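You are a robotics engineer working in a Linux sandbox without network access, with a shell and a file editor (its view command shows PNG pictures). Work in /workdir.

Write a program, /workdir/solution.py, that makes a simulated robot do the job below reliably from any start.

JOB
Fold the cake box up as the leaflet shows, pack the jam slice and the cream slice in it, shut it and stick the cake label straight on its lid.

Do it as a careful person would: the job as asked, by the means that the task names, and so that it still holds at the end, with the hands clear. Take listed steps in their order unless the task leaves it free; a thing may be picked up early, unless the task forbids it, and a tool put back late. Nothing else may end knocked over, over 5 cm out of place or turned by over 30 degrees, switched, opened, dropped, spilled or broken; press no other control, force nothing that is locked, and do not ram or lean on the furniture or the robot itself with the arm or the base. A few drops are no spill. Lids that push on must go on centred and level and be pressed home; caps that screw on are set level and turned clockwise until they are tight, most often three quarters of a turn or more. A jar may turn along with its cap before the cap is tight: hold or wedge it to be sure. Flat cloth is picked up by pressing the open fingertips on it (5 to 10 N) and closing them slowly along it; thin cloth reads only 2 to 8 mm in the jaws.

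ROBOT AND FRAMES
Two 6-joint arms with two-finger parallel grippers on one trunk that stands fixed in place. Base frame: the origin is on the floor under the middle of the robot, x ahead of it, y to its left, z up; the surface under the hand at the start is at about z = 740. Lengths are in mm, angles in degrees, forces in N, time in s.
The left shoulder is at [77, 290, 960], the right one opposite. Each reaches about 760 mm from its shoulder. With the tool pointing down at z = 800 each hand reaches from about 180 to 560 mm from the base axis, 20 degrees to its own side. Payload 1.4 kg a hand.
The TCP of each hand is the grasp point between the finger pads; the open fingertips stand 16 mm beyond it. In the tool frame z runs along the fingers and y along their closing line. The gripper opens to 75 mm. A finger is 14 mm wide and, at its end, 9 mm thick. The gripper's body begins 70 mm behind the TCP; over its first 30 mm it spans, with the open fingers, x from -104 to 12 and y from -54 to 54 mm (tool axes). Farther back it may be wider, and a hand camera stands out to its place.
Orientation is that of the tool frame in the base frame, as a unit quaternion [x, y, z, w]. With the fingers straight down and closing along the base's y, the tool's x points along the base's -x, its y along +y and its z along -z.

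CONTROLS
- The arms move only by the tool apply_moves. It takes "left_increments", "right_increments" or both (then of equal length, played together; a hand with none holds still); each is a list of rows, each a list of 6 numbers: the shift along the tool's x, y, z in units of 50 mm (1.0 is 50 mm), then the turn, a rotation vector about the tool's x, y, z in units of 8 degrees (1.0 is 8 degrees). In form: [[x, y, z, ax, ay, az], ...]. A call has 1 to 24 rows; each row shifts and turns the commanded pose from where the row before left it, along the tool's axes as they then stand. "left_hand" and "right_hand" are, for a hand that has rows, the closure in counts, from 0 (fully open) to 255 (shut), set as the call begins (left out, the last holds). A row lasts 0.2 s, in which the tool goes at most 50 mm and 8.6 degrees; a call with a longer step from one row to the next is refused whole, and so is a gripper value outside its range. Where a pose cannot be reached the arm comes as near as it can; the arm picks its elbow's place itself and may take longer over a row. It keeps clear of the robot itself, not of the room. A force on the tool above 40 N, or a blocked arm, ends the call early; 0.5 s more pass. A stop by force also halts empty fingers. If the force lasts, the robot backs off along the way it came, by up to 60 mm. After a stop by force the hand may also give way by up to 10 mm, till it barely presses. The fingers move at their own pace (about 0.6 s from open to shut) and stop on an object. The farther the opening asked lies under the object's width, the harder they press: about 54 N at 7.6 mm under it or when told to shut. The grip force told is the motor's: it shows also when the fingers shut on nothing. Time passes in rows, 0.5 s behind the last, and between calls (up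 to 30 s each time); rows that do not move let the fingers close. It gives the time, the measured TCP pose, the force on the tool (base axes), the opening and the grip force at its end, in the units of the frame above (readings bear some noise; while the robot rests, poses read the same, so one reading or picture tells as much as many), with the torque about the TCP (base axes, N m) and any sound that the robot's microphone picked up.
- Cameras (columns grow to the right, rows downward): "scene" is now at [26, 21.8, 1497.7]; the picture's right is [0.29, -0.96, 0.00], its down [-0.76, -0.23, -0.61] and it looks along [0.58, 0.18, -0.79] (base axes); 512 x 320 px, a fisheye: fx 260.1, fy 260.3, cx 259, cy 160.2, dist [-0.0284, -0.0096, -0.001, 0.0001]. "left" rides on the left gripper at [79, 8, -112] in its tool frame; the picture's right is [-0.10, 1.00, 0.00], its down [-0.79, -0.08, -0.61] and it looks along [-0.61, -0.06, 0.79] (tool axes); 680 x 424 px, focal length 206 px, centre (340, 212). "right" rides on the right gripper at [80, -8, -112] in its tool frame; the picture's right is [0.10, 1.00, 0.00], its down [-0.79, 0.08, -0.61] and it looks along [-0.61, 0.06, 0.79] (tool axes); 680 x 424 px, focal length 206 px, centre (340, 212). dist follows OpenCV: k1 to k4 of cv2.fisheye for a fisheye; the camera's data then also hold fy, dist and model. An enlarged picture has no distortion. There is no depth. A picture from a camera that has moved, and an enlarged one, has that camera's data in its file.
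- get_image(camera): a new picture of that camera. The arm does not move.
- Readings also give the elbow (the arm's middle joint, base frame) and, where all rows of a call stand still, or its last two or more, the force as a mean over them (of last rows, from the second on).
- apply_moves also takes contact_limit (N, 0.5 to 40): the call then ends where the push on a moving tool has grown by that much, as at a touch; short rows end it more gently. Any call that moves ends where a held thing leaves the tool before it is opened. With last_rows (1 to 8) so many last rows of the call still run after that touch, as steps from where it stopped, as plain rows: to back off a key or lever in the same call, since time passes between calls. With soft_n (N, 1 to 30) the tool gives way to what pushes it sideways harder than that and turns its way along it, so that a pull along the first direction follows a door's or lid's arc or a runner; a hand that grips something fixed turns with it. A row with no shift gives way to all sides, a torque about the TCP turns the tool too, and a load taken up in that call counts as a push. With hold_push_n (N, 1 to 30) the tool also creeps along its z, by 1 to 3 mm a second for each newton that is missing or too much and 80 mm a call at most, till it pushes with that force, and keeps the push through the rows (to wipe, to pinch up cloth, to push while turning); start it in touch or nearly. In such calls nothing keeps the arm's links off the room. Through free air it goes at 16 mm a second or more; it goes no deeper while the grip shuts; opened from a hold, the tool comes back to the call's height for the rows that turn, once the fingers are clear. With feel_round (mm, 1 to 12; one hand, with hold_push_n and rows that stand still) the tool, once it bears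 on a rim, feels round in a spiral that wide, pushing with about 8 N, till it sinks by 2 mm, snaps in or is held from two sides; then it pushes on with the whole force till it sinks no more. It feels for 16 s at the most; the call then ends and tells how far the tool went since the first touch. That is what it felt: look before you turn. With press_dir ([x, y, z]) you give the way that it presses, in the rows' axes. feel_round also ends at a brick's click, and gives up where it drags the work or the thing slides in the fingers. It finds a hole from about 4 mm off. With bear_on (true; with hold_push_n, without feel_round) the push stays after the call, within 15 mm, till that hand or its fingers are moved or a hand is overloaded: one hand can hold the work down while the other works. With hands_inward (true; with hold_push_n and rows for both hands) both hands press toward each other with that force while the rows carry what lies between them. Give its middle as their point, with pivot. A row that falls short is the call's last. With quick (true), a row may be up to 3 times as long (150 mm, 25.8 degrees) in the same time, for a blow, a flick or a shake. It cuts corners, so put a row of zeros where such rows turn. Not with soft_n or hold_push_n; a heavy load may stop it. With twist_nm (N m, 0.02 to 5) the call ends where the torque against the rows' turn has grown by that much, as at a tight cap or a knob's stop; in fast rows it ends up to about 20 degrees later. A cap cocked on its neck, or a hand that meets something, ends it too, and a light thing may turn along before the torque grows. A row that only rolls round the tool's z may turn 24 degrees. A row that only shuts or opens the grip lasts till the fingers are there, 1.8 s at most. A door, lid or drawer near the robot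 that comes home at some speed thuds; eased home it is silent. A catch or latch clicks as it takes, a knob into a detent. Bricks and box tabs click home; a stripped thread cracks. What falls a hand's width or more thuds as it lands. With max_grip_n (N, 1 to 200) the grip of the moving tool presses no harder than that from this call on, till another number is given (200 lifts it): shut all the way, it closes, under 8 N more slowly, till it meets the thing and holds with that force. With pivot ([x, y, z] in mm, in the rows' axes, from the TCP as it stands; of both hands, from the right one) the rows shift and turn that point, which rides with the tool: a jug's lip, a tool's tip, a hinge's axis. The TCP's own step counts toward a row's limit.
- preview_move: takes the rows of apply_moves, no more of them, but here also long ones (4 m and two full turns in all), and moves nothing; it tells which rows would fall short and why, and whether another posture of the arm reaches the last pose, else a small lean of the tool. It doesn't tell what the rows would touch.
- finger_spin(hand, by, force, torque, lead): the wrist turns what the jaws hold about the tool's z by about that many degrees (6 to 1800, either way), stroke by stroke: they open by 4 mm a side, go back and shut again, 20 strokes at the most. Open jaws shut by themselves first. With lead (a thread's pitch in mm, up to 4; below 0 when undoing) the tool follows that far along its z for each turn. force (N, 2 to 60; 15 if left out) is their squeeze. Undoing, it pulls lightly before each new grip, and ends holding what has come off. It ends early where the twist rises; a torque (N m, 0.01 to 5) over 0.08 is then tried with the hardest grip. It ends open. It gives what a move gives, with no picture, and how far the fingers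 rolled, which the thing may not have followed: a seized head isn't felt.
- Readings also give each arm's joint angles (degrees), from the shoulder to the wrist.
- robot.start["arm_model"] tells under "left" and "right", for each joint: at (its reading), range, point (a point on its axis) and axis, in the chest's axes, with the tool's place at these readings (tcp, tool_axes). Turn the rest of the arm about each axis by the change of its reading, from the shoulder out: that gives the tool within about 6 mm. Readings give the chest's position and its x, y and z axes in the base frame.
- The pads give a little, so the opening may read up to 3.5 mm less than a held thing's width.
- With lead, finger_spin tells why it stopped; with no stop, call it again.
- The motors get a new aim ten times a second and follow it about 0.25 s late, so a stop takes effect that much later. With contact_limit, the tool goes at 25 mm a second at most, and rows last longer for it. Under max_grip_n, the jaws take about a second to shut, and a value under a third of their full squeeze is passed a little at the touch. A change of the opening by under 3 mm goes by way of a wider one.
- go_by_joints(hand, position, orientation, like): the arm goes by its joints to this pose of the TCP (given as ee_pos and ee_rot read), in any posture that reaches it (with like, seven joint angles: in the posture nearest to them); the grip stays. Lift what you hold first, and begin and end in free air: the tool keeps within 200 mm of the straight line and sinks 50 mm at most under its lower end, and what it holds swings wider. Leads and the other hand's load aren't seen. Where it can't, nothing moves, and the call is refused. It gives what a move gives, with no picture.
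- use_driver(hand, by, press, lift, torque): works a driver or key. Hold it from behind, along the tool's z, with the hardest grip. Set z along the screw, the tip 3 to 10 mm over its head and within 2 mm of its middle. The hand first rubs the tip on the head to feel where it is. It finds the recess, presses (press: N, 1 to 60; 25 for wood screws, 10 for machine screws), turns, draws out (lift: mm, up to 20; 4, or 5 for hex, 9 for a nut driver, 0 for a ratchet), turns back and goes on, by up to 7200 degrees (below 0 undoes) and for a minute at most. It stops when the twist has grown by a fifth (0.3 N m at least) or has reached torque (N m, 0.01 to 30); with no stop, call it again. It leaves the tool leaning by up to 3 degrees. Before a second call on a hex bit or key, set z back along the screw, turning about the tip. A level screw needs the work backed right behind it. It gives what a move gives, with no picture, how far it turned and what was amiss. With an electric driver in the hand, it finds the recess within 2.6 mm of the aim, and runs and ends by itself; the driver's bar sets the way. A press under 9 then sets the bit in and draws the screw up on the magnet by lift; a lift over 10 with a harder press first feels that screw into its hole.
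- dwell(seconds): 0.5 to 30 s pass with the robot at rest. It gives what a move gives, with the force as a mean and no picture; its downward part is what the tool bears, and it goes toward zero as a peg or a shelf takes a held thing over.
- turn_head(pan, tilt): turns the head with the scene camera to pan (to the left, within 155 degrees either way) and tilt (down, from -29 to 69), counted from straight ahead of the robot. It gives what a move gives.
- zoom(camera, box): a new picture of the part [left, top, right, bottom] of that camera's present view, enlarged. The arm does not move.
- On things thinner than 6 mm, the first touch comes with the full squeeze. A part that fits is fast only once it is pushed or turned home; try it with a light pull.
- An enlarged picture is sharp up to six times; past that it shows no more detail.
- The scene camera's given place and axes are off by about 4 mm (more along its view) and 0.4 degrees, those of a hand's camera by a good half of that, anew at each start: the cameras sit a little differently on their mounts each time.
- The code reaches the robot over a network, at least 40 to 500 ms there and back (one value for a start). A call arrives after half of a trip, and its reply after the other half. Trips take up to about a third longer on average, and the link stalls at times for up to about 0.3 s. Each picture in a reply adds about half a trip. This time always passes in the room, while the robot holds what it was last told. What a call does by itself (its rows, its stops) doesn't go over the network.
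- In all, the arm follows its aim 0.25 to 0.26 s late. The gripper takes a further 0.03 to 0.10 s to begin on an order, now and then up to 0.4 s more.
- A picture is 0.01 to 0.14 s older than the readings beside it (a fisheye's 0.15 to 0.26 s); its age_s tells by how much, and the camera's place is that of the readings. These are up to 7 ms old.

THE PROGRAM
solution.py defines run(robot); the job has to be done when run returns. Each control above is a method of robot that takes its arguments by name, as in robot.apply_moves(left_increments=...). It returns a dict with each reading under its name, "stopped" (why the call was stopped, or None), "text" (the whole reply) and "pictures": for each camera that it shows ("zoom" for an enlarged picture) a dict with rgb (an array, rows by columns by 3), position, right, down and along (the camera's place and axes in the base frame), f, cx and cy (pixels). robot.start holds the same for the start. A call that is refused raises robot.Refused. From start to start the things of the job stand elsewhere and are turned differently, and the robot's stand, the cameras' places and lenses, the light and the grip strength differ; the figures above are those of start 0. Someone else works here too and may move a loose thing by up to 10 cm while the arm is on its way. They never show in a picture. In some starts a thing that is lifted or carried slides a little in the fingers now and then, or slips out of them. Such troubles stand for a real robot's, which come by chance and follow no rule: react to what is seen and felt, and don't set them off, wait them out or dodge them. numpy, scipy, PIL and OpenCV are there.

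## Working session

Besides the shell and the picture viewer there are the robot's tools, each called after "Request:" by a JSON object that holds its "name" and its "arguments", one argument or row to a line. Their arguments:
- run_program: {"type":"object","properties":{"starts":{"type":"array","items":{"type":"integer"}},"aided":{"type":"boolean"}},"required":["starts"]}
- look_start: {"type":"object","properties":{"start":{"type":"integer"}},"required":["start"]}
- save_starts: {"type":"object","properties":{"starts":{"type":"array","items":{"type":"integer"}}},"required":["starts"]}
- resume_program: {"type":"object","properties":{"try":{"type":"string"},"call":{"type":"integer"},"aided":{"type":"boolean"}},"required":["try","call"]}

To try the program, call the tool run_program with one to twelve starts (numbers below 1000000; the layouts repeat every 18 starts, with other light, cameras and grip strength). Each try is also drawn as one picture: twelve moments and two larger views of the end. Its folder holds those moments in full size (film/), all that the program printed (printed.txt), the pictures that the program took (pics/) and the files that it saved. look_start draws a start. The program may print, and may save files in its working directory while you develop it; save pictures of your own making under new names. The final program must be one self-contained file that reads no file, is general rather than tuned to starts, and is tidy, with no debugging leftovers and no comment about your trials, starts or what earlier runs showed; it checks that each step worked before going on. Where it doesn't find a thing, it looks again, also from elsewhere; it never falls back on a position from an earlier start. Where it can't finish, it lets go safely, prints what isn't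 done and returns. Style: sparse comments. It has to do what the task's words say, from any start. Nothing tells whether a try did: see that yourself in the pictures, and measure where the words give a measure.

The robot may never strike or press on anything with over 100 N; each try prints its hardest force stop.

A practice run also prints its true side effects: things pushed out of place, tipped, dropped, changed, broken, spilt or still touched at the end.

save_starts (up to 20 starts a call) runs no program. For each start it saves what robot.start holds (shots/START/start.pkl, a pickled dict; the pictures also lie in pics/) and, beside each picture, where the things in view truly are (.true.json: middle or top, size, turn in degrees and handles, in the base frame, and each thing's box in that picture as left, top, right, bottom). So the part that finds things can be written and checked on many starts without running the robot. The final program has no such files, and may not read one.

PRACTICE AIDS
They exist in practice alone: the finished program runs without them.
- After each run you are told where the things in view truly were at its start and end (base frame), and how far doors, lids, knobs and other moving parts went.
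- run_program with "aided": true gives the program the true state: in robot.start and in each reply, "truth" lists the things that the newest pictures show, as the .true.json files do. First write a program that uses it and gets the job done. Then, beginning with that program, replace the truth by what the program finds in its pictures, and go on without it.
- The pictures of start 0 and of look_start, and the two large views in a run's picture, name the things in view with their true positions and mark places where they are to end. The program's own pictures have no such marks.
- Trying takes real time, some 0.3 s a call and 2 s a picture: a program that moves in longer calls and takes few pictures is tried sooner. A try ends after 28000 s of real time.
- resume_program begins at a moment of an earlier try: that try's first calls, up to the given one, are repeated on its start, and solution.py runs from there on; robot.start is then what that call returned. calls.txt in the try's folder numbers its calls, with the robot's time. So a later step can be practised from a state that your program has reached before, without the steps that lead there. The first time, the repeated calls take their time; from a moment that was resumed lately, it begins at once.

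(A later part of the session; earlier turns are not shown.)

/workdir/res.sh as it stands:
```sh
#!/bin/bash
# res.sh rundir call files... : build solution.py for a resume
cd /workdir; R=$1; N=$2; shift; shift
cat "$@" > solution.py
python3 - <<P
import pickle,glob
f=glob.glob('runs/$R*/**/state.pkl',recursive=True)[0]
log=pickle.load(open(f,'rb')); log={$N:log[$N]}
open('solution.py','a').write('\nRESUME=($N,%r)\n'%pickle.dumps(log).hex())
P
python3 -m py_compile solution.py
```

```bash
cd /workdir; cat dev/lib2.py dev/card.py
```

```text
import numpy as np, cv2, time, pickle, re
from scipy.spatial.transform import Rotation as Rot
np.set_printoptions(precision=1, suppress=True, linewidth=200)
RESUME=None
HANDS=('left','right')
def V(*a): return np.array(a,float)
def norm(v): return float(np.sqrt(np.dot(v,v)))
def unit(v):
    v=np.asarray(v,float); return v/norm(v)
def cross(a,b): return np.array([a[1]*b[2]-a[2]*b[1],a[2]*b[0]-a[0]*b[2],a[0]*b[1]-a[1]*b[0]])
def expm(w): return cv2.Rodrigues(np.radians(np.asarray(w,float)))[0]
def logm(R): return np.degrees(Rot.from_matrix(R).as_rotvec())
def rot(axis,deg): return expm(unit(axis)*deg)
def sind(a): return np.sin(np.radians(a))
def cosd(a): return np.cos(np.radians(a))
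X,Y,Z=np.eye(3)
DOWN=np.diag([-1.,1,-1])
def frame(z,x):
    z=unit(z); x=unit(np.asarray(x,float)-z*np.dot(x,z)); return np.column_stack([x,cross(z,x),z])
def tip(p,R,off=(0,0,16),F=None): return (np.asarray(p,float)-R@V(*off),R,F,off)
JP=V([60,300,919],[80,300,960],[80,300,1224],[325,300,1284],[364.5,300,1210],[325,300,1174.7])
JA=V([0,0,-1],[0,1,0],[0,1,0],[0,1,0],[1,0,0],[0,0,1])
Q0=V(0,0,90,90,90,0); QLO=V(-148,-88,2,-88,2,-118); QHI=V(173,118,175,88,178,118)
KP=V(80,80,80,10,10,10)
def fk(h,q):
    m=V(1,1 if h=='left' else -1,1); pts=np.vstack([JP,(281,300,1043.7)])*m; ax=JA*(m if h=='left' else -m); R=DOWN
    for j in range(6):
        Q=expm(ax[j]*(q[j]-Q0[j])); o=pts[j].copy()
        pts[j:]=(pts[j:]-o)@Q.T+o; ax[j:]=ax[j:]@Q.T; R=Q@R
    p=pts[6]
    return p,R,np.vstack([np.cross(ax,p-pts[:6]).T,ax.T]),pts[:6]
def ik(h,p,R,q=None):
    q=V(10,35,90,50,90,10) if q is None else np.array(q,float)
    for _ in range(40):
        p0,R0,J,_=fk(h,q); e=np.r_[p-p0,200*np.radians(logm(R@R0.T))]; J[3:]*=200
        if np.abs(e).max()<.02: break
        d=np.degrees(np.linalg.solve(J.T@J+4*np.eye(6),J.T@e)); q=np.clip(q+d*min(1,20/np.abs(d).max()),QLO,QHI)
    return q,norm(e)
def joints(r,h): return np.delete(V(*r[h+'_joint angles']),2)
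def proj(c,P):
    d=np.asarray(P,float)-c['position']; x,y,z=d@c['right'],d@c['down'],d@c['along']
    if c.get('model')=='fisheye':
        r=np.hypot(x,y)+1e-9; t=np.arctan2(r,z); k=c['dist']; td=t*(1+k[0]*t**2+k[1]*t**4+k[2]*t**6+k[3]*t**8)
        return np.stack([c['cx']+c['f']*td*x/r,c['cy']+c['fy']*td*y/r],-1)
    return np.stack([c['cx']+c['f']*x/z,c['cy']+c['f']*y/z],-1)
STD=('clock','left_','right_','chest','head pan','left joints','right joints')
class Bot:
    strict=True
    def __init__(s,robot):
        s.r=robot; s.last=s.reply=robot.start; s.n=0; s.log={}; s.mem={}; s.hist=[]
        s.off={h:np.zeros(6) for h in HANDS}
        s.cmd={h:s.read(h) for h in HANDS}; s.aim=dict(s.cmd)
        if RESUME:
            s.n,s.log=RESUME[0],pickle.loads(bytes.fromhex(RESUME[1])); s.cmd,s.aim,s.off,s.mem=pickle.loads(s.log[s.n])
    def call(s,name,**kw):
        r=getattr(s.r,name)(**kw); s.n+=1
        if 'left_ee_pos' in r: s.last=r
        s.reply=r
        ex=[l for l in r['text'].split('\n') if not l.startswith(STD) and l!='taken' and 'times; it has' not in l]
        if 'commanded pose is now the measured' in r['text']: s.cmd={h:s.read(h) for h in HANDS}
        elif 'out of reach' in r['text']: s.cmd.update({h:s.read(h) for h in HANDS if h+'_increments' in kw})
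        ex=[l[:200] for l in ex if not l.startswith('stops so far')]
        if ex: print(f'  [{s.n}]',ex)
        s.hist.append((s.n,name,kw,dict(s.cmd),{k:v for k,v in r.items() if k not in('pictures',)},{k:{a:b for a,b in v.items() if a!='rgb'} for k,v in r.get('pictures',{}).items()}))
        s.save()
        return r
    def dump(s):
        pickle.dump(s.hist,open('hist.pkl','wb')); pickle.dump(s.log,open('state.pkl','wb'))
    def save(s):
        s.log[s.n]=pickle.dumps((s.cmd,s.aim,s.off,s.mem))
    def read(s,h):
        return np.array(s.last[h+'_ee_pos']),Rot.from_quat(s.last[h+'_ee_rot']).as_matrix()
    def q(s,h): return joints(s.last,h)
    def shift(s,h,sign,p,R,F=None,off=(0,0,16)):
        q,_=ik(h,p,R,s.q(h)); a,A,J,_=fk(h,q); dq=sign*s.off[h]
        if F is not None: dq=dq+np.degrees(J.T@np.r_[F,cross(R@V(*off),F)]/1000/KP)
        b,B=fk(h,q+dq)[:2]
        return p+b-a,B@A.T@R
    def pose(s,h): return s.shift(h,1,*s.read(h))
    def at(s,h,off=(0,0,16)):
        p,R=s.pose(h); return p+R@V(*off)
    def path(s,left=None,right=None,step=48,turn=8.5,hold=0,raw=False,**kw):
        """way points per hand; a bare number among them sets the length of the rows from there on"""
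        T={}; pace={}
        for h,way in zip(HANDS,(left,right)):
            for w in way or ():
                if np.isscalar(w): pace[len(T.get(h,()))]=w
                else: T.setdefault(h,[]).append(w)
        if not raw:
            if hasattr(type(s.r),'physical'): s.r.physical(s.aim,T,kw)
            for h,t in T.items(): s.aim[h]=t[-1]
            T={h:[s.shift(h,-1,*w) for w in t] for h,t in T.items()}
        poses={h:[s.cmd[h]] for h in T}
        for k in range(max(map(len,T.values()))):
            step=pace.get(k,step); legs={h:(*poses[h][-1],*t[min(k,len(t)-1)]) for h,t in T.items()}
            n=int(max(max(norm(p-p0)/step,norm(logm(R0.T@R))/turn) for p0,R0,p,R in legs.values()))+1
            for h,(p0,R0,p,R) in legs.items(): poses[h]+=[(p0+(p-p0)*i/n,R0@expm(logm(R0.T@R)*i/n)) for i in range(1,n+1)]
        poses={h:t+t[-1:]*hold for h,t in poses.items()}; N=len(poses[h])-1
        for i in range(0,N,24):
            part={h:t[i:i+25] for h,t in poses.items()}; s.cmd.update({h:t[-1] for h,t in part.items()}); before=dict(s.cmd)
            r=s.call('apply_moves',**{h+'_increments':[[*map(float,R0.T@(p-p0)/50),*map(float,logm(R0.T@R)/8)] for (p0,R0),(p,R) in zip(t,t[1:])] for h,t in part.items()},**kw)
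            if 'left the tool' in r['text']:
                done=i+int(re.search(r'row (\d+)',r['text'])[1])
                return s.path(**{h:poses[h][min(done,N):] if h in T else [before[h]] for h in HANDS},raw=True,**kw)
            if r['stopped'] or 'out of reach' in r['text']: raise RuntimeError('cut short')
        return s.last
    def move(s,left=None,right=None,**kw):
        return s.path(None if left is None else [left],None if right is None else [right],**kw)
    def still(s,hands,n=1,**kw):
        return s.call('apply_moves',**{h+'_increments':[[0.]*6]*n for h in hands},**kw)
    def grip(s,h,gap,n=1,**kw):
        return s.still([h],n,**{h+'_hand':int(round(np.clip(255*(1-gap/75),0,255)))},**kw)
    def settle(s,*hands,n=2,tol=.7):
        for _ in range(n):
            T={}
            for h in hands:
                p,R=s.pose(h); dp=s.aim[h][0]-p; w=logm(s.aim[h][1]@R.T)
                if norm(dp)>tol or norm(w)>tol: T[h]=(s.cmd[h][0]+dp,expm(w)@s.cmd[h][1])
            if not T: break
            s.move(**T,raw=True)
    def expect(s,*touch,**A): s.mem.setdefault('A',{}).update(A); s.mem['touch']=touch
    def local(s,p): return s.mem['B'].T@(p-s.mem['O']) if 'O' in s.mem else p
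    def show(s,tag='',hands=HANDS,off=(0,0,16)):
        for h in hands:
            p,R=s.read(h); pc,Rc=s.cmd[h]; B=s.mem.get('B',np.eye(3)); Rt=B.T@s.pose(h)[1]
            print(f'[{s.n}]',tag,h[0],s.local(s.at(h,off)),'lean',np.degrees(np.arctan2(-Rt[:2,2],-Rt[2,2])),'err',B.T@(p-pc),B.T@logm(R@Rc.T),'F',B.T@V(*s.last[h+'_force']),'q',np.round(s.q(h)).astype(int),'gap',s.last[h+'_finger_gap'],s.last[h+'_gripper_force'])
    def pic(s,cam): return s.call('get_image',camera=cam)['pictures'][cam]
    def zoom(s,cam,c,P,half):
        u,v=proj(c,P); H,W=c['rgb'].shape[:2]
        u=np.clip(u,half,W-half); v=np.clip(v,half,H-half)
        return s.call('zoom',camera=cam,box=[int(u-half),int(v-half),int(u+half),int(v+half)])['pictures']['zoom']
    def truth(s):
        return {t['name'].replace('cake box ',''):t for t in s.reply.get('truth',[])}
    def angles(s,tag=''):
        T=s.truth(); b=T.get('cake box',{})
        print(f'[{s.n}]',tag,b.get('centre'),b.get('yaw'),b.get('tilt'),{''.join(w[0] for w in n.split()):int(t['now']) for n,t in sorted(T.items()) if 'now' in t})
def run(robot):
    b=Bot(robot)
    try: main(b)
    finally: b.dump()
def mirror(half): return half+[(-u,v) for u,v in half[::-1]]
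def panel_table():
    notch=[(10.5*sind(a),-98+10.5*cosd(a)) for a in(0,45,90)]
    corner=[(51.3+22*cosd(a),212.1+22*sind(a)) for a in(0,30,60,90)]
    ear=[(83.3,48.6),(121,48.6),(125.2,53),(125.2,81),(100,95.5),(83.3,97)]
    wing=[(77.3,100.5),(84,101.6),(90.7,104.1),(100.7,111.6),(121.4,138.3),(121.4,167.8),(77.3,182.6)]
    T={'base':(None,None,None,mirror([(85.6,-46),(85.6,46)])),
       'fw':('base',(0,-46),(0,-1),mirror(notch+[(83.3,-98),(83.3,-46)])),
       'bw':('base',(0,46),(0,1),mirror([(83.3,46),(83.3,98)])),
       'l':('bw',(0,98),(0,1),mirror([(77.3,98),(77.3,187.6)])),
       'tf':('l',(0,187.6),(0,1),mirror([(73.3,187.6)]+corner))}
    for n,s in(('r',1),('l',-1)):
        for name,parent,u,poly in(('fe','fw',83.3,[(u,-v) for u,v in ear]),('be','bw',83.3,ear),('lw','l',77.3,wing),
                ('ow','base',85.6,[(85.6,-47),(137.9,-47),(137.9,47),(85.6,47)]),
                ('wt',n+'ow',137.9,[(137.9,-44.2),(142.6,-44),(142.6,44),(137.9,44.2)]),
                ('iw',n+'wt',142.6,[(142.6,-44),(193.3,-41.2),(193.3,41.2),(142.6,44)])):
            T[n+name]=(parent,(s*u,0),(s,0),[(s*a,c) for a,c in poly])
    return T
PANELS=panel_table()
def fold(A):
    """turn and shift of every panel in the box's frame, for the hinge angles A"""
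    F={}
    for name,(parent,at,out,_) in PANELS.items():
        if parent is None: F[name]=(np.eye(3),Z*.75); continue
        R,t=F[parent]; Q=expm(V(out[1],-out[0],0)*A.get(name,0)); h=V(*at,0); F[name]=(R@Q,t+R@(h-Q@h))
    return F
```

```bash
cd /workdir; cat dev/s1.py dev/e34.py
```

```text
SIDE={'right':1,'left':-1}; OTHER={'left':'right','right':'left'}
def where(b):
    t=b.truth()['cake box']; O=V(*t['centre'][:2],740)
    if 'd' not in b.mem: b.mem['d']=(b.mem['O']-O,b.mem['B']@rot(Z,-t['yaw']))
    O=O+b.mem['d'][0]; B=b.mem['d'][1]@rot(Z,t['yaw']); b.mem.update(O=O,B=B)
    return O,B,lambda u,v,z:O+B@V(u,v,z)
def ang(b,*names):
    T={''.join(w[0] for w in n.split()):t['now'] for n,t in b.truth().items() if 'now' in t}
    K=b.mem.setdefault('ang',{}); K.update(T)
    return [K.get(n,0)+(0 if n in T else .001) for n in names]
def load(b,h,I=(0,0,16)):
    q=ik(h,*b.read(h),b.q(h))[0]; qc=ik(h,*b.cmd[h],q)[0]; p,R,J,_=fk(h,q); w=np.linalg.solve(J.T,KP*np.radians(qc-q)*1000)
    return w[:3],w[3:]-cross(R@V(*I),w[:3])
def st(b,t,h,I,*names):
    c=b.truth().get('cake box',{}); print(b.n,int(b.last['clock']),t,*[f'{n}={a:.0f}'+'?'*(abs(a*10-round(a*10))>.005) for n,a in zip(names,ang(b,*names))],'|',*[int(x) for x in c.get('centre',())[:2]],c.get('yaw'),c.get('tilt') or '',np.round(b.local(b.at(h,I))).astype(int),np.round(b.mem['B'].T@load(b,h,I)[0]).astype(int))
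def cnt(gap): return int(round(255*(1-gap/75)))
def go(b,h,*way,gap=None,**kw):
    if gap is not None: kw[h+'_hand']=cnt(gap)
    return b.path(**{h:way},**kw)
def park(b,*hs): b.move(**{h:(V(260,-SIDE[h]*300,930),DOWN) for h in hs})
def pin(b,h,P,R,N,I):
    go(b,h,tip(P+Z*70,R,I),35,tip(P+Z*6,R,I),gap=0); b.settle(h,n=1)
    go(b,h,15,tip(P,R,I,-Z*4),tip(P,R,I,-Z*N)); b.mem['pin',h]=(P,R,I)
def unpin(b,h,up=80):
    P,R,I=b.mem['pin',h]; go(b,h,25,tip(P,R,I,-Z*3),tip(P+Z*8,R,I),45,tip(P+Z*up,R,I))
def arcfn(H,o,cam):
    R0=frame(-Z,cam); ax=cross(Z,o); I=(0,-8*np.sign(R0[:,1]@o),16)
    def f(a,r,dz=0,lean=-3,P=0,N=0,F=0):
        d=o*cosd(a)+Z*sind(a); n=Z*cosd(a)-o*sind(a)
        return tip(H+d*r+Z*dz,rot(ax,lean)@R0,I,-d*P-Z*N+n*F)
    f.I=I
    return f
def lift(b,h,f,L,top=45,P=5):
    go(b,h,f(0,L+8,65),35,f(0,L+8,5),gap=0); b.settle(h)
    go(b,h,8,f(0,L+8,0,-3,0,5),f(0,L,0,-3,3,5),*[f(0,L,0,-3,P+1,4)]*2,5,*[f(a,L,0,-3,P) for a in(6,12,20,30,45) if a<=top])
def shift_slice(b,name,to,yaw2,h='left'):
    t=b.truth()[name]; P=V(*t['centre'][:2],745)+b.mem.get('d',[0])[0]; yaw=(t['yaw']+135)%180-135
    R=rot(Z,yaw)@DOWN; R2=rot(Z,yaw2)@DOWN; Q=V(*to,745)
    go(b,h,tip(P+Z*70,R),tip(P+Z*30,R),gap=75); b.settle(h,n=1); go(b,h,15,tip(P,R)); b.grip(h,0,1,max_grip_n=8)
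    go(b,h,35,tip(P+Z*50,R),tip(Q+Z*50,R2),tip(Q+Z*8,R2),tip(Q,R2),hold=1); b.grip(h,75,1,max_grip_n=200); go(b,h,tip(Q+Z*80,R2))
def sideflap(b,h,v=-18):
    O,B,W=where(b); U,Vv=B[:,0],B[:,1]; s=SIDE[h]; g=OTHER[h]; nm=[h[0]+n for n in('ow','wt','iw')]; b.expect(*nm)
    b.move(**{h:tip(W(s*215,v,110),frame(-Z,-Vv)),g:tip(W(s*20,v,110),rot(Vv,-s*30)@frame(-Z,-Vv))})
    pin(b,g,W(s*100,v,1.5),rot(Vv,-s*48)@frame(-Z,-Vv),11,(0,8*s,16))
    f=arcfn(W(s*138,v,0),s*U,-Vv); lift(b,h,f,55.3,top=20)
    go(b,h,8,*[f(*p) for p in((32,55,-3,0,3,0,1),(42,55,-3,0,2,0,1),(42,52,0,30,1,0,1),(42,48,0,50,1,0,2),(42,34,0,50,3,0,3),(45,21,0,50,4,0,4),(60,20,0,50,1,0,5))]); st(b,60,h,f.I,*nm)
    go(b,h,8,*[f(*p) for p in((80,20,0,48,0,0,5),(100,22,0,45,0,0,5),(120,24,0,42,0,0,5),(140,25,0,42,0,0,5),(155,25,0,42,0,0,6))]); st(b,155,h,f.I,*nm)
    go(b,h,15,f(140,28,0,42),f(110,32,0,38),f(70,45,0,30),30,f(65,90,0,20)); b.expect(**{nm[1]:78,nm[2]:4}); unpin(b,g); st(b,'flap',h,f.I,*nm)
def carry(b,h,s,O2,yaw2,n=8):
    O,B,W=where(b); yaw=np.degrees(np.arctan2(B[1,0],B[0,0])); L=frame(-Z,-Y); G=V(s*141,0,28); b.expect('riw','liw')
    def f(t,dz=0):
        Bt=rot(Z,yaw+(yaw2-yaw)*t); return tip(O+(V(*O2,740)-O)*t+Bt@G+Z*dz,Bt@L)
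    go(b,h,f(0,65),f(0,32),gap=45); b.settle(h,n=1); go(b,h,15,f(0)); b.grip(h,0,1,max_grip_n=20); b.mem.update(O=V(*O2,740),B=rot(Z,yaw2)); b.expect(*PANELS)
    go(b,h,35,*[f(t/n) for t in range(1,n+1)],turn=7,hold=1); b.grip(h,45,1,max_grip_n=200); b.expect(); go(b,h,f(1,55)); st(b,'carried',h,(0,0,16))
def front(b):
    O,B,W=where(b); U,Vv=B[:,0],B[:,1]; h='right'; nm=('fw','lfe','rfe'); f=arcfn(W(-22,-46,0),-Vv,-U); R=rot(U,-35)@frame(-Z,-U); b.expect('fw')
    b.move(left=tip(W(-22,40,100),R),right=f(0,60,90))
    pin(b,'left',W(-22,22,1.5),R,16,(0,8,16)); lift(b,h,f,52,P=7)
    go(b,h,8,*[f(*p) for p in((60,52,-3,0,4,0,1),(75,52,-8,8,2,0,3),(95,40,0,20,1,0,5),(120,38,0,30,0,0,6),(145,36,0,33,0,0,7),(168,36,2,33,0,10))]); st(b,168,h,f.I,*nm)
    go(b,h,15,f(160,36,2,33,0,5),f(130,38,0,30),f(85,42,0,20),30,f(75,80,0,10)); b.expect(fw=80,lfe=-20,rfe=-20); unpin(b,'left'); st(b,'front',h,f.I,*nm)
def back(b):
    O,B,W=where(b); U,Vv=B[:,0],B[:,1]; nm=('fw','bw','l','tf'); h='left'; I=(0,0,16)
    g=arcfn(W(-22,187.6,0),Vv,-U); R=lambda lean:rot(U,lean)@frame(-Z,-U); b.expect('tf')
    b.move(left=g(0,55,65),right=tip(W(-22,-10,85),R(20)))
    pin(b,'right',W(-22,138,1.5),R(35),16,(0,-8,16)); lift(b,h,g,46.4,P=7)
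    go(b,h,8,*[g(*p) for p in((60,46,-2,0,4,0,1),(75,46,-6,8,2,0,3),(95,37,0,20,1,0,5),(115,35,0,30,0,0,7))]); st(b,115,h,g.I,*nm)
    go(b,h,12,g(80,38,0,25),g(45,44,0,25),25,g(40,80,5,25)); unpin(b,'right'); b.expect(tf=64)
    pin(b,'right',W(-22,-8,1.5),R(27),16,(0,-8,16)); b.expect('tf','l')
    def z(be,th,ps,P=0,Ft=0,d=22):
        e=lambda a:Vv*cosd(a)+Z*sind(a)
        return tip(W(-22,46,.7)+52*e(be)+89.6*e(th)+d*e(ps),R(ps-90),F=-P*e(th)+Ft*e(th+90))
    go(b,h,z(0,0,62,d=62),gap=24); b.settle(h,n=1); go(b,h,15,z(0,0,62)); b.grip(h,0,1,max_grip_n=35); st(b,'grip',h,I,*nm)
    for way in(((15,22,55,-2,1),(35,47,70,-2,1),(55,70,80,-2,1),(68,82,82,-1,1)),((55,55,75,-1,0),(35,20,55,0,-1),(30,0,45,3,-1),(45,-5,45,6)),((65,8,45,7),(90,30,55,8)),((110,50,68,9),(130,70,82,10)),((142,77,86,13),)):
        go(b,h,18,*[z(*p) for p in way],turn=7); st(b,way[-1][:3],h,I,*nm)
    go(b,h,18,z(135,72,82,6),z(115,58,72,3),z(85,42,65),z(70,35,65)); b.grip(h,30,1,max_grip_n=200); go(b,h,z(70,35,65,d=70)); b.expect(bw=70,l=-35,tf=34); unpin(b,'right'); st(b,'back',h,I,*nm)
def holder(b,h,u=45,v=-18,lean=22,N=10):
    O,B,W=where(b); U,Vv=B[:,0],B[:,1]; s=SIDE[h]; b.expect()
    pin(b,h,W(s*u,v,1.5),rot(Vv,s*lean)@rot(U,5)@frame(-Z,-Vv),N,(0,-8*s,16))
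def clamp(b,h,u=141,z=24,gap=30,v=-8,N=3,lean=10):
    O,B,W=where(b); U,Vv=B[:,0],B[:,1]; s=SIDE[h]; R=frame(-Z,-Vv); P=W(s*u,v,z); b.expect(h[0]+'iw',h[0]+'ow',h[0]+'wt')
    go(b,h,tip(P+Z*65,R),tip(P+Z*36,R),gap=gap); b.settle(h,n=1); go(b,h,15,tip(P,R))
    b.grip(h,0,1,max_grip_n=25); Q=rot(Vv,s*lean); go(b,h,tip(P-Z*z+Q@Z*z,Q@R,F=-Z*N)); b.mem['clamp',h]=(P,R,gap)
def unclamp(b,h):
    P,R,gap=b.mem['clamp',h]; b.expect(h[0]+'iw',h[0]+'ow',h[0]+'wt'); go(b,h,tip(P,R)); b.grip(h,gap,1,max_grip_n=200); go(b,h,tip(P+Z*70,R))
def ear(b,h,t,top=150):
    O,B,W=where(b); U,Vv=B[:,0],B[:,1]; s=SIDE[h]; nm=('fw',h[0]+'fe') if t<0 else('bw',h[0]+'be',h[0]+'lw','l')
    def e(wall,a,up=0,yaw=None,r=33,z=25,N=0):
        d=Vv*t*cosd(wall)+Z*sind(wall); n=Z*cosd(wall)-Vv*t*sind(wall)
        P=W(s*83.3,t*46,.7)+d*z+(s*U*cosd(a)+n*sind(a))*r
        y=a if yaw is None else yaw; o=s*U*cosd(y)-t*Vv*sind(y); R=rot(cross(Z,o),28*(t>0))@frame(-Z,t*o)
        return tip(P-R[:,2]*up,R,F=-Z*N)
    w,a0=(79,-11) if t<0 else(71,-8); I=(0,0,16); b.expect(**{nm[0]:w,nm[1]:a0})
    k=dict(yaw=max(a0,14)) if t<0 else {}; gap=36 if t<0 else 22
    go(b,h,e(w,a0,up=65,**k),e(w,a0,up=28,**k),gap=gap); b.settle(h,n=1); go(b,h,15,e(w,a0,**k)); b.expect(*nm[:2],**{nm[0]:90})
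    go(b,h,10,e(w,14) if t<0 else e(88,0)); b.grip(h,0,1,max_grip_n=8); st(b,'grip',h,I,*nm)
    go(b,h,12,*[e(90,a,N=1.5) for a in(45,90,120,top)]); st(b,top,h,I,*nm); go(b,h,15,e(90,120),e(90,88))
    b.grip(h,24,1,max_grip_n=200); b.expect(*nm[:2],**{nm[0]:78,nm[1]:80}); go(b,h,20,e(88,85,up=60)); st(b,'ear',h,I,*nm)
def side(b,h,held=False):
    O,B,W=where(b); U,Vv=B[:,0],B[:,1]; s=SIDE[h]; nm=('fw','bw')+tuple(h[0]+n for n in('fe','be','ow','wt','iw'))
    def f(u,z,lean,gap,P=0,N=0): return tip(W(s*u,-4,z),rot(Vv,s*lean)@rot(U,12)@frame(-Z,-Vv),(0,-s*gap/2,16),-s*U*P-Z*N)
    I=(0,-s*37.5,16); b.expect(*nm[4:])
    def p(al,lean,up=0):
        Q=rot(Vv,-s*lean); return tip(W(s*(85.6+53*cosd(al)),-8,53*sind(al))+Q@Z*(24+up),Q@frame(-Z,-Vv))
    if not held:
        go(b,h,p(0,-6,65),p(0,-6,36),gap=30); b.settle(h,n=1); go(b,h,15,p(0,-6)); b.grip(h,0,1,max_grip_n=25)
    b.expect(*nm[2:]); go(b,h,12,p(0,0),p(20,5),p(40,10),p(58,12)); st(b,'pull',h,(0,0,16),*nm); go(b,h,15,p(40,12),p(25,12)); b.grip(h,75,1,max_grip_n=200)
    go(b,h,25,f(160,30,0,75),f(150,8,0,75)); st(b,'free',h,I,*nm)
    def a(al,P): return f(86.3+52.3*cosd(al),52.3*sind(al)-11,0,75,P,-1)
    go(b,h,7,a(22,0),a(22,4),a(40,4),a(58,3),a(75,2)); st(b,75,h,I,*nm)
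    go(b,h,8,f(92,42,0,75,1),f(88,42,20,75),f(88,43,45,75)); st(b,'tilt',h,I,*nm)
    go(b,h,f(88,43,45,40),gap=40,hold=1); go(b,h,8,f(88,40,0,40,0,1),f(88,26,0,40,0,2),f(88,3,0,40,0,4),hold=1); st(b,'down',h,(0,-s*20,16),*nm)
    for gap in(28,18,13,8):
        go(b,h,4,f(87,3,0,gap,0,2),gap=gap,hold=2); st(b,gap,h,(0,-s*gap/2,16),*nm); print('   gap',b.last[h+'_finger_gap'],b.last[h+'_gripper_force'])
    b.grip(h,18,1); b.expect(*nm[2:],**{n:90 for n in nm[2:]}); go(b,h,20,f(92,40,0,18),40,f(92,90,0,18)); st(b,'side',h,I,*nm)
def aside(b,h): go(b,h,(V(320,-SIDE[h]*230,900),DOWN))
def main(b):
    back(b); park(b,'left'); carry(b,'right',1,(370,0),-90)
    clamp(b,'left'); ear(b,'right',-1); ear(b,'right',1); unclamp(b,'left')
    clamp(b,'right'); ear(b,'left',-1); ear(b,'left',1)
    holder(b,'left'); side(b,'right',True); unpin(b,'left'); aside(b,'left'); holder(b,'right',u=38); side(b,'left'); unpin(b,'right'); park(b,*HANDS); b.pic('scene'); b.angles()
```

```bash
cd /workdir; sed -i 's/go(b,h,f(0,65),f(0,32),gap=45)/go(b,h,f(0,44),f(0,32),gap=45)/' dev/s1.py; ./res.sh 056 84 dev/lib2.py dev/card.py dev/s1.py dev/e34.py; python3 dev/fake.py 056 84 2>&1 | tail -40; cat dev/fake.py
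```

```text
102 ['run:139', 'main:283', 'back:240', 'go:185'] {'arms': (4, 1, 'body', 'arm1')}
121 ['run:139', 'main:284', 'ear:262', 'go:185'] {'r>riw': (1, 'up29', 0)}
125 ['run:139', 'main:284', 'ear:260', 'go:185'] {'r>riw': (1, 'up13', 1)}
126 ['run:139', 'main:284', 'ear:260', 'go:185'] {'r>riw': (0, 'up40', 0), 'r>rlw': (-1, 'up29', 0)}
127 ['run:139', 'main:284', 'ear:261', 'go:185'] {'r>tf': (2, 'up92', 0), 'r>rlw': (-2, 'up36', 0)}
129 ['run:139', 'main:284', 'ear:262', 'go:185'] {'r>rlw': (0, 'up32', 0)}
144 ['run:139', 'main:285', 'ear:262', 'go:185'] {'l>liw': (1, 'up29', 0)}
148 ['run:139', 'main:285', 'ear:260', 'go:185'] {'l>liw': (1, 'up13', 1)}
149 ['run:139', 'main:285', 'ear:260', 'go:185'] {'l>liw': (0, 'up40', 0), 'l>llw': (-1, 'up29', 0)}
150 ['run:139', 'main:285', 'ear:261', 'go:185'] {'l>tf': (2, 'up92', 0), 'l>llw': (-2, 'up36', 0)}
152 ['run:139', 'main:285', 'ear:262', 'go:185'] {'l>llw': (0, 'up32', 0)}
dry run done
"""dry run of solution.py: python3 dev/fake.py RUN CALL"""
import sys,glob,os,builtins
src=open('/workdir/solution.py').read(); geo=open('/workdir/dev/geo2.py').read()
import pickle
run=sys.argv[1]; call=int(sys.argv[2])
hist=pickle.load(open(glob.glob(f'/workdir/runs/{run}*/hist.pkl')[0],'rb')); H=[h for h in hist if h[0]<=call]
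truth={}
for h in H:
    for t in h[4].get('truth',[]): truth[t['name']]=t
last=[h[4] for h in H if 'left_ee_pos' in h[4]][-1]
os.makedirs('/tmp/fake',exist_ok=True); os.chdir('/tmp/fake')
say=print; exec(src); exec(geo)
if len(sys.argv)<4: print=lambda *a,**k:None
class Fake:
    class Refused(Exception): pass
    def __init__(s):
        s.cmd=dict(H[-1][3]); s.q={h:joints(last,h) for h in HANDS}; s.gap={h:last[h+'_finger_gap'] for h in HANDS}; s.n=call; s.start=s.rep()
    def rep(s):
        r=dict(text='',stopped=None,truth=list(truth.values()),clock=0,pictures={})
        for h in HANDS:
            p,R=s.cmd[h]; r.update({h+'_ee_pos':p,h+'_ee_rot':Rot.from_matrix(R).as_quat(),h+'_joint angles':np.insert(s.q[h],2,0),h+'_finger_gap':s.gap[h],h+'_gripper_force':0,h+'_force':[0,0,0],h+'_moment':[0,0,0]})
        return r
    def apply_moves(s,**kw):
        s.n+=1; W={}
        for h in HANDS:
            if h+'_hand' in kw: s.gap[h]=75*(1-kw[h+'_hand']/255)
        N=max(len(kw.get(h+'_increments',[])) for h in HANDS)
        for i in range(N):
            for h in HANDS:
                if h+'_increments' in kw:
                    r=V(*kw[h+'_increments'][i]); p,R=s.cmd[h]; s.cmd[h]=(p+R@r[:3]*50,R@expm(r[3:]*8))
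                    if norm(r[:3])>1.001 or norm(r[3:])>1.075: W['step']=(0,i)
                    s.q[h],e=ik(h,*s.cmd[h],s.q[h]); m=np.minimum(s.q[h]-QLO,QHI-s.q[h])
                    if e>.5 or m.min()<2: W[h+' reach']=min(W.get(h+' reach',(9,)),(round(float(m.min()-e),1),i,list(np.round(s.q[h]).astype(int).tolist())))
            S={h:spheres(h,s.q[h],s.gap[h]) for h in HANDS}; d=clear(*S.values())
            if d[0]<6: W['arms']=min(W.get('arms',(99,)),(round(d[0]),i,*d[1:]))
            for h in HANDS:
                d=deck(S[h])
                if d[0]<12: W[h+' deck']=min(W.get(h+' deck',(99,)),(round(d[0]),i,d[1]))
        s.warn(W); return s.rep()
    def physical(s,aim,T,kw):
        W={}; cur={h:aim[h][:2] for h in HANDS}; q=dict(s.q); gap={h:75*(1-kw[h+'_hand']/255) if h+'_hand' in kw else s.gap[h] for h in HANDS}
        for k in range(max(len(t) for t in T.values())):
            nx={h:T[h][min(k,len(T[h])-1)][:2] if h in T else cur[h] for h in HANDS}
            n=int(max(norm(nx[h][0]-cur[h][0])/25+norm(logm(nx[h][1]@cur[h][1].T))/12 for h in HANDS))+1
            for f in np.arange(1,n+1)/n:
                S={}
                for h in HANDS:
                    q[h],e=ik(h,cur[h][0]*(1-f)+nx[h][0]*f,expm(logm(nx[h][1]@cur[h][1].T)*f)@cur[h][1],q[h]); S[h]=a=spheres(h,q[h],gap[h])
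                    if e>.5: W['P '+h+' reach']=(round(e),k)
                    m=len(WR)+len(BODY); z=a[:m,2]-a[:m,3]-742
                    if z.min()<4: W['P '+h+' table']=min(W.get('P '+h+' table',(99,)),(round(z.min()),k,part(z.argmin())))
                    d=deck(a)
                    if d[0]<4: W['P '+h+' deck']=min(W.get('P '+h+' deck',(99,)),(round(d[0]),k,d[1]))
                    l=truth['cake label']; Bf=rot(Z,l['yaw']); c=np.abs((a[:,:3]-V(*l['centre'][:2],777)-Bf@V(0,49,0))@Bf)-(60,59,38); d=np.linalg.norm(np.maximum(c,0),axis=1)-a[:,3]
                    if d.min()<6: W['P '+h+' feeder']=min(W.get('P '+h+' feeder',(99,)),(round(d.min()),k,part(d.argmin())))
                if 'A' in BOT[0].mem:
                    for h in T:
                        for nm_,v_ in card_hits(*fk(h,q[h])[:2],gap[h],BOT[0].mem['O'],BOT[0].mem['B'],BOT[0].mem['A']).items():
                            if nm_ not in BOT[0].mem.get('touch',()): W[h[0]+'>'+nm_]=min(W.get(h[0]+'>'+nm_,(99,)),(*v_,k))
                d=clear(*S.values())
                if d[0]<6: W['P arms']=min(W.get('P arms',(99,)),(round(d[0]),k,*d[1:]))
            cur=nx
        s.warn(W)
    def warn(s,W):
        if W:
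            f=sys._getframe(); ls=[]
            while f:
                if f.f_code.co_filename=='<string>': ls.append(f'{f.f_code.co_name}:{f.f_lineno-NL}')
                f=f.f_back
            say(s.n,[l for l in ls[::-1] if l.split(':')[0] not in('path','move','call','apply_moves','warn','physical')],W)
    def get_image(s,camera): s.n+=1; r=s.rep(); r['pictures']={camera:dict(rgb=np.zeros((424,680,3),np.uint8),position=X,right=X,down=Y,along=Z,f=200,cx=340,cy=212)}; return r
    def zoom(s,**k): return s.get_image('zoom')
    def __getattr__(s,n):
        def f(**k): s.n+=1; return s.rep()
        return f
NL=0
ang=lambda b,*n:[b.mem.get('A',{}).get(x,0) for x in n]
where=lambda b:(b.mem['O'],b.mem['B'],lambda u,v,z,O=b.mem['O'],B=b.mem['B']:O+B@V(u,v,z))
BOT=[]; _i=Bot.__init__
def _j(s,r): _i(s,r); BOT.append(s)
Bot.__init__=_j
Bot.settle=lambda *a,**k:None
Bot.save=Bot.dump=lambda s:None
run_=globals()['run']; run_(Fake()); say('dry run done')
```

Request:
{"name": "resume_program", "arguments": {
  "try": "056_start3",
  "call": 84,
  "aided": true
}}

```text
start 3: the program ran to its end; ended at 360 s after 128 calls; force stops 0; side effects: none; picture: runs/057_start3/film.png
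truly, at the start (base frame, mm): cake box middle [407.0, -41.0, 741.0], turned -89.0 degrees; jam slice middle [354.0, 199.0, 753.0], turned -63.0 degrees; cake box inside top [411.0, -41.0, 742.0], turned -89.0 degrees; cream slice middle [621.0, 228.0, 753.0], turned -139.0 degrees; cake label middle [468.0, -371.0, 815.0], turned -108.0 degrees; cake box right front ear middle [339.0, -145.0, 741.0], turned to -0.0 degrees (shut 90.0, open 0.0); cake box left front ear middle [335.0, 61.0, 741.0], turned to -0.0 degrees (shut 90.0, open 0.0); cake box right outer wall middle [409.0, -153.0, 741.0], turned to -0.0 degrees (shut 90.0, open 0.0); cake box right wall top middle [409.0, -181.0, 741.0], turned to -0.0 degrees (shut 90.0, open 0.0); cake box front wall middle [335.0, -42.0, 741.0], turned to 0.0 degrees (shut 90.0, open 0.0); cake box right inner wall middle [410.0, -209.0, 741.0], turned to -0.0 degrees (shut 90.0, open 0.0); cake box left outer wall middle [405.0, 71.0, 741.0], turned to -0.0 degrees (shut 90.0, open 0.0); cake box left wall top middle [405.0, 99.0, 741.0], turned to -0.0 degrees (shut 90.0, open 0.0); cake box left inner wall middle [404.0, 127.0, 741.0], turned to -0.0 degrees (shut 90.0, open 0.0); cake box right back ear middle [479.0, -143.0, 741.0], turned to 0.0 degrees (shut 90.0, open 0.0); cake box left back ear middle [475.0, 63.0, 741.0], turned to 0.0 degrees (shut 90.0, open 0.0)
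truly, at the end (base frame, mm): cake box middle [369.0, -4.0, 741.0], turned -91.0 degrees; jam slice middle [337.0, 356.0, 753.0], turned -1.0 degrees; cake box inside top [373.0, -4.0, 742.0], turned -91.0 degrees; cream slice middle [621.0, 228.0, 753.0], turned -139.0 degrees; cake label middle [468.0, -371.0, 815.0], turned -108.0 degrees; cake box left wall top middle [371.0, 80.0, 793.0], turned to 88.7 degrees (shut 90.0, open 0.0); cake box right wall top middle [367.0, -88.0, 793.0], turned to 88.3 degrees (shut 90.0, open 0.0); cake box left front ear middle [334.0, 81.0, 771.0], turned to 89.0 degrees (shut 90.0, open 0.0); cake box right front ear middle [330.0, -87.0, 771.0], turned to 89.0 degrees (shut 90.0, open 0.0); cake box left outer wall middle [371.0, 82.0, 767.0], turned to 89.1 degrees (shut 90.0, open 0.0); cake box right outer wall middle [367.0, -90.0, 767.0], turned to 89.1 degrees (shut 90.0, open 0.0); cake box left inner wall middle [371.0, 77.0, 768.0], turned to 90.5 degrees (shut 90.0, open 0.0); cake box right inner wall middle [367.0, -85.0, 768.0], turned to 90.9 degrees (shut 90.0, open 0.0); cake box left back ear middle [409.0, 79.0, 771.0], turned to 88.9 degrees (shut 90.0, open 0.0); cake box right back ear middle [405.0, -88.0, 771.0], turned to 89.0 degrees (shut 90.0, open 0.0); label feeder middle [513.0, -386.0, 777.0], turned -108.0 degrees
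truly, parts that move: cake box right front ear turns from 90 (shut) to 0 (open) degrees: -0 at the start, -25.8 to 147.7 on the way, 89 at the end; cake box left front ear turns from 90 (shut) to 0 (open) degrees: -0 at the start, -25.8 to 148.6 on the way, 89 at the end; cake box right outer wall turns from 90 (shut) to 0 (open) degrees: -0 at the start, -2 to 90 on the way, 89.1 at the end; cake box right wall top turns from 90 (shut) to 0 (open) degrees: -0 at the start, -0 to 145.9 on the way, 88.3 at the end; cake box front wall turns from 90 (shut) to 0 (open) degrees: 0 at the start, 0 to 149.8 on the way, 67.5 at the end; cake box right inner wall turns from 90 (shut) to 0 (open) degrees: -0 at the start, -0 to 99.1 on the way, 90.9 at the end; cake box left outer wall turns from 90 (shut) to 0 (open) degrees: -0 at the start, -1.2 to 90.2 on the way, 89.1 at the end; cake box left wall top turns from 90 (shut) to 0 (open) degrees: -0 at the start, -0 to 153.2 on the way, 88.7 at the end
lw=-1 l=-46 | 369 -2 -91.0  [-56  25  27] [ 0  0 -2]
168 290 ear bw=88? lbe=74 llw=-1? l=-46? | 369 -2 -91.0  [-89 -11  77] [-2 -4  2]
172 296 pull fw=77 bw=70 rfe=78 rbe=75 row=54 rwt=48 riw=0 | 368 -3 -91.0  [111  -8  68] [-2  3  1]
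175 299 free fw=77 bw=70 rfe=75 rbe=75 row=23 rwt=71 riw=4 | 368 -3 -91.0  [149  -3  10] [ 3 -2 -1]
176 303 75 fw=73 bw=66 rfe=87 rbe=86 row=82 rwt=71 riw=4 | 368 -3 -91.0  [91  2 43] [ 0 -1  0]
177 305 tilt fw=73 bw=66 rfe=88 rbe=87 row=85 rwt=71 riw=4 | 368 -3 -91.0  [91 -3 40] [ 1 -2  0]
179 309 down fw=72 bw=66 rfe=89 rbe=89 row=88 rwt=80 riw=62 | 368 -3 -91.0  [87 -5  3] [ 1  1 -4]
180 311 28 fw=71 bw=66 rfe=89 rbe=89 row=89 rwt=79 riw=80 | 368 -2 -91.0  [88 -4  4] [ 2 -2 -2]
   gap 28.2 0.1
181 313 18 fw=71 bw=66 rfe=90 rbe=89 row=89 rwt=80 riw=89 | 368 -2 -91.0  [87 -4  4] [ 4 -5 -2]
   gap 17.7 0.3
182 314 13 fw=70 bw=66 rfe=89 rbe=89 row=89 rwt=76 riw=99 | 368 -2 -91.0  [87 -4  4] [ 7 -8 -2]
   gap 12.9 1.2
183 316 8 fw=69 bw=66 rfe=90 rbe=90 row=90 rwt=82 riw=98 | 368 -2 -91.0  [86 -3  4] [ 3 -4 -2]
   gap 7.6 1.1
185 319 side fw=69 bw=66 rfe=89 rbe=89 row=89 rwt=85 riw=94 | 368 -2 -91.0  [119  -5  87] [ 6 -4  0]
195 333 pull fw=68 bw=66? lfe=75 lbe=74 low=55 lwt=49 liw=-2 | 368 -1 -91.0  [-111   -9   66] [5 8 2]
198 336 free fw=68 bw=66? lfe=75 lbe=74 low=24 lwt=76 liw=1 | 368 -1 -91.0  [-149   -5   10] [ 3  7 -1]
199 340 75 fw=68 bw=66? lfe=86 lbe=86 low=83 lwt=76 liw=1 | 368 -2 -91.0  [-91   0  42] [5 4 1]
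200 342 tilt fw=68 bw=66? lfe=86 lbe=86 low=83 lwt=76 liw=1 | 368 -2 -91.0  [-93  -4  40] [2 0 0]
202 346 down fw=68 bw=66? lfe=90 lbe=89 low=89 lwt=89 liw=52 | 368 -2 -91.0  [-88  -7   3] [ 3  4 -5]
203 348 28 fw=68 bw=66? lfe=92 lbe=91 low=90 lwt=89 liw=67 | 368 -2 -91.0  [-87  -7   4] [-1  0 -3]
   gap 28.1 1.9
  [204] ['stopped in row 3 (left hand): the held thing left the tool; the commanded pose is now the measured one']
205 350 18 fw=68 bw=66? lfe=89 lbe=89 low=89 lwt=86 liw=82 | 369 -3 -91.0  [-87  -5   4] [-2 -3 -2]
   gap 18.5 2.0
206 352 13 fw=68 bw=66? lfe=89 lbe=89 low=89 lwt=72 liw=107 | 369 -4 -91.0  [-89  -5   4] [ 2  1 -3]
   gap 7.2 8.1
207 354 8 fw=68 bw=66? lfe=89 lbe=89 low=89 lwt=88 liw=92 | 369 -4 -91.0  [-87  -4   3] [ 0 -2 -2]
   gap 8.2 0.5
209 356 side fw=68 bw=66? lfe=89 lbe=89 low=89 lwt=89 liw=90 | 369 -4 -91.0  [-122   -4   84] [3 2 4]
[212]  [369.0, -4.0, 741.0] -91.0 0 {'lbe': 88, 'lfe': 89, 'liw': 90, 'low': 89, 'lwt': 88, 'rbe': 89, 'rfe': 89, 'riw': 90, 'row': 89, 'rwt': 88}
```

View /workdir/runs/057_start3/film.png

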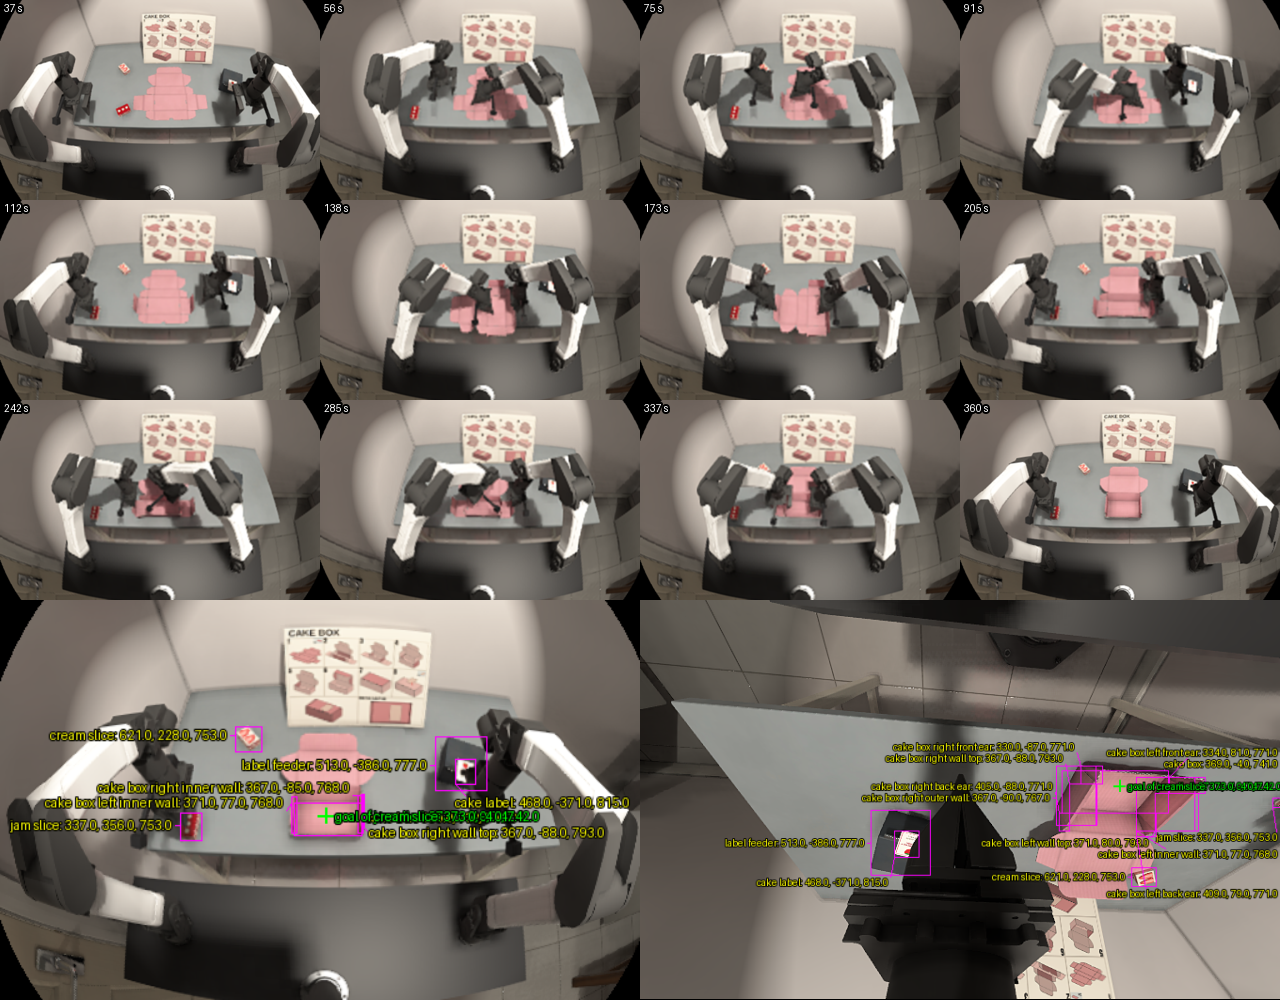

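```bash
cd /workdir; cat runs/057_start3/printed.txt | head -70; ls runs/057_start3 runs/057_start3/film runs/057_start3/pics
```

```text
93 160 115 fw=79 bw=0 l=0 tf=127 | 362 -71 -2.0  [-21 163  33] [ 2 -2 -1]
102 173 grip fw=78 bw=0 l=0 tf=62 | 362 -70 -2.0  [-23 198  20] [ 6 -1  0]
103 176 (68, 82, 82) fw=78 bw=71 l=8 tf=3 | 362 -70 -1.0  [-22  83 161] [10 -9  5]
104 179 (45, -5, 45) fw=77 bw=13 l=-5 tf=39 | 362 -72 -1.0  [-24 197  43] [  5 -10  -2]
105 181 (90, 30, 55) fw=77 bw=91 l=-66 tf=30 | 363 -75 -1.0  [-22 132 110] [ 2 -3 -1]
106 182 (130, 70, 82) fw=77 bw=141 l=-78 tf=20 | 363 -75 -2.0  [-21  44 136] [ 4 -6 -4]
107 183 (142, 77, 86) fw=77 bw=148 l=-85 tf=27 | 363 -75 -2.0  [-22  37 131] [  9 -12  -6]
111 189 back fw=77 bw=70 l=-40 tf=35 | 362 -74 -1.0  [-25 167 161] [11 -1  4]
119 206 carried | 367 -6 -91.0  [139  -2  79] [1 0 2]
129 221 grip fw=87 rfe=9 | 371 -2 -89.0  [113 -38  28] [ 2 -2  0]
130 225 150 fw=90 rfe=148 | 371 -2 -90.0  [ 55 -27  29] [ 2 -2 -3]
133 229 ear fw=79 rfe=75 | 370 -2 -90.0  [ 84 -13  83] [  7 -10   0]
138 237 grip bw=69? rbe=-1 rlw=-7 l=-40? | 371 -3 -89.0  [114  50  27] [ 1 -1  0]
139 242 150 bw=88 rbe=147 rlw=-1 l=-51 | 371 -3 -90.0  [56 27 29] [ 1 -1 -3]
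142 246 ear bw=88? rbe=75 rlw=-1? l=-51? | 371 -3 -90.0  [ 86 -13  78] [ 6 -4  2]
155 264 grip fw=89 lfe=14 | 367 -2 -90.0  [-115  -43   28] [ 2  4 -1]
156 268 150 fw=91 lfe=149 | 367 -2 -90.0  [-57 -34  27] [ 4  4 -2]
159 272 ear fw=79 lfe=75 | 368 -2 -90.0  [-85 -16  83] [-1  2  2]
164 280 grip bw=88? lbe=0 llw=-6 l=-51? | 369 -2 -91.0  [-116   46   27] [1 1 0]
165 285 150 bw=88 lbe=144 llw=-1 l=-46 | 369 -2 -91.0  [-56  25  27] [ 0  0 -2]
168 290 ear bw=88? lbe=74 llw=-1? l=-46? | 369 -2 -91.0  [-89 -11  77] [-2 -4  2]
172 296 pull fw=77 bw=70 rfe=78 rbe=75 row=54 rwt=48 riw=0 | 368 -3 -91.0  [111  -8  68] [-2  3  1]
175 299 free fw=77 bw=70 rfe=75 rbe=75 row=23 rwt=71 riw=4 | 368 -3 -91.0  [149  -3  10] [ 3 -2 -1]
176 303 75 fw=73 bw=66 rfe=87 rbe=86 row=82 rwt=71 riw=4 | 368 -3 -91.0  [91  2 43] [ 0 -1  0]
177 305 tilt fw=73 bw=66 rfe=88 rbe=87 row=85 rwt=71 riw=4 | 368 -3 -91.0  [91 -3 40] [ 1 -2  0]
179 309 down fw=72 bw=66 rfe=89 rbe=89 row=88 rwt=80 riw=62 | 368 -3 -91.0  [87 -5  3] [ 1  1 -4]
180 311 28 fw=71 bw=66 rfe=89 rbe=89 row=89 rwt=79 riw=80 | 368 -2 -91.0  [88 -4  4] [ 2 -2 -2]
   gap 28.2 0.1
181 313 18 fw=71 bw=66 rfe=90 rbe=89 row=89 rwt=80 riw=89 | 368 -2 -91.0  [87 -4  4] [ 4 -5 -2]
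   gap 17.7 0.3
182 314 13 fw=70 bw=66 rfe=89 rbe=89 row=89 rwt=76 riw=99 | 368 -2 -91.0  [87 -4  4] [ 7 -8 -2]
   gap 12.9 1.2
183 316 8 fw=69 bw=66 rfe=90 rbe=90 row=90 rwt=82 riw=98 | 368 -2 -91.0  [86 -3  4] [ 3 -4 -2]
   gap 7.6 1.1
185 319 side fw=69 bw=66 rfe=89 rbe=89 row=89 rwt=85 riw=94 | 368 -2 -91.0  [119  -5  87] [ 6 -4  0]
195 333 pull fw=68 bw=66? lfe=75 lbe=74 low=55 lwt=49 liw=-2 | 368 -1 -91.0  [-111   -9   66] [5 8 2]
198 336 free fw=68 bw=66? lfe=75 lbe=74 low=24 lwt=76 liw=1 | 368 -1 -91.0  [-149   -5   10] [ 3  7 -1]
199 340 75 fw=68 bw=66? lfe=86 lbe=86 low=83 lwt=76 liw=1 | 368 -2 -91.0  [-91   0  42] [5 4 1]
200 342 tilt fw=68 bw=66? lfe=86 lbe=86 low=83 lwt=76 liw=1 | 368 -2 -91.0  [-93  -4  40] [2 0 0]
202 346 down fw=68 bw=66? lfe=90 lbe=89 low=89 lwt=89 liw=52 | 368 -2 -91.0  [-88  -7   3] [ 3  4 -5]
203 348 28 fw=68 bw=66? lfe=92 lbe=91 low=90 lwt=89 liw=67 | 368 -2 -91.0  [-87  -7   4] [-1  0 -3]
   gap 28.1 1.9
  [204] ['stopped in row 3 (left hand): the held thing left the tool; the commanded pose is now the measured one']
205 350 18 fw=68 bw=66? lfe=89 lbe=89 low=89 lwt=86 liw=82 | 369 -3 -91.0  [-87  -5   4] [-2 -3 -2]
   gap 18.5 2.0
206 352 13 fw=68 bw=66? lfe=89 lbe=89 low=89 lwt=72 liw=107 | 369 -4 -91.0  [-89  -5   4] [ 2  1 -3]
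   gap 7.2 8.1
207 354 8 fw=68 bw=66? lfe=89 lbe=89 low=89 lwt=88 liw=92 | 369 -4 -91.0  [-87  -4   3] [ 0 -2 -2]
   gap 8.2 0.5
209 356 side fw=68 bw=66? lfe=89 lbe=89 low=89 lwt=89 liw=90 | 369 -4 -91.0  [-122   -4   84] [3 2 4]
[212]  [369.0, -4.0, 741.0] -91.0 0 {'lbe': 88, 'lfe': 89, 'liw': 90, 'low': 89, 'lwt': 88, 'rbe': 89, 'rfe': 89, 'riw': 90, 'row': 89, 'rwt': 88}
runs/057_start3:
calls.txt
film
film.png
hist.pkl
pics
printed.txt
solution.py
state.pkl

runs/057_start3/film:
00_37s.png
01_56s.png
02_75s.png
03_91s.png
04_112s.png
05_138s.png
06_173s.png
07_205s.png
08_242s.png
09_285s.png
10_337s.png
11_360s.png

runs/057_start3/pics:
253_scene.json
253_scene.png
```

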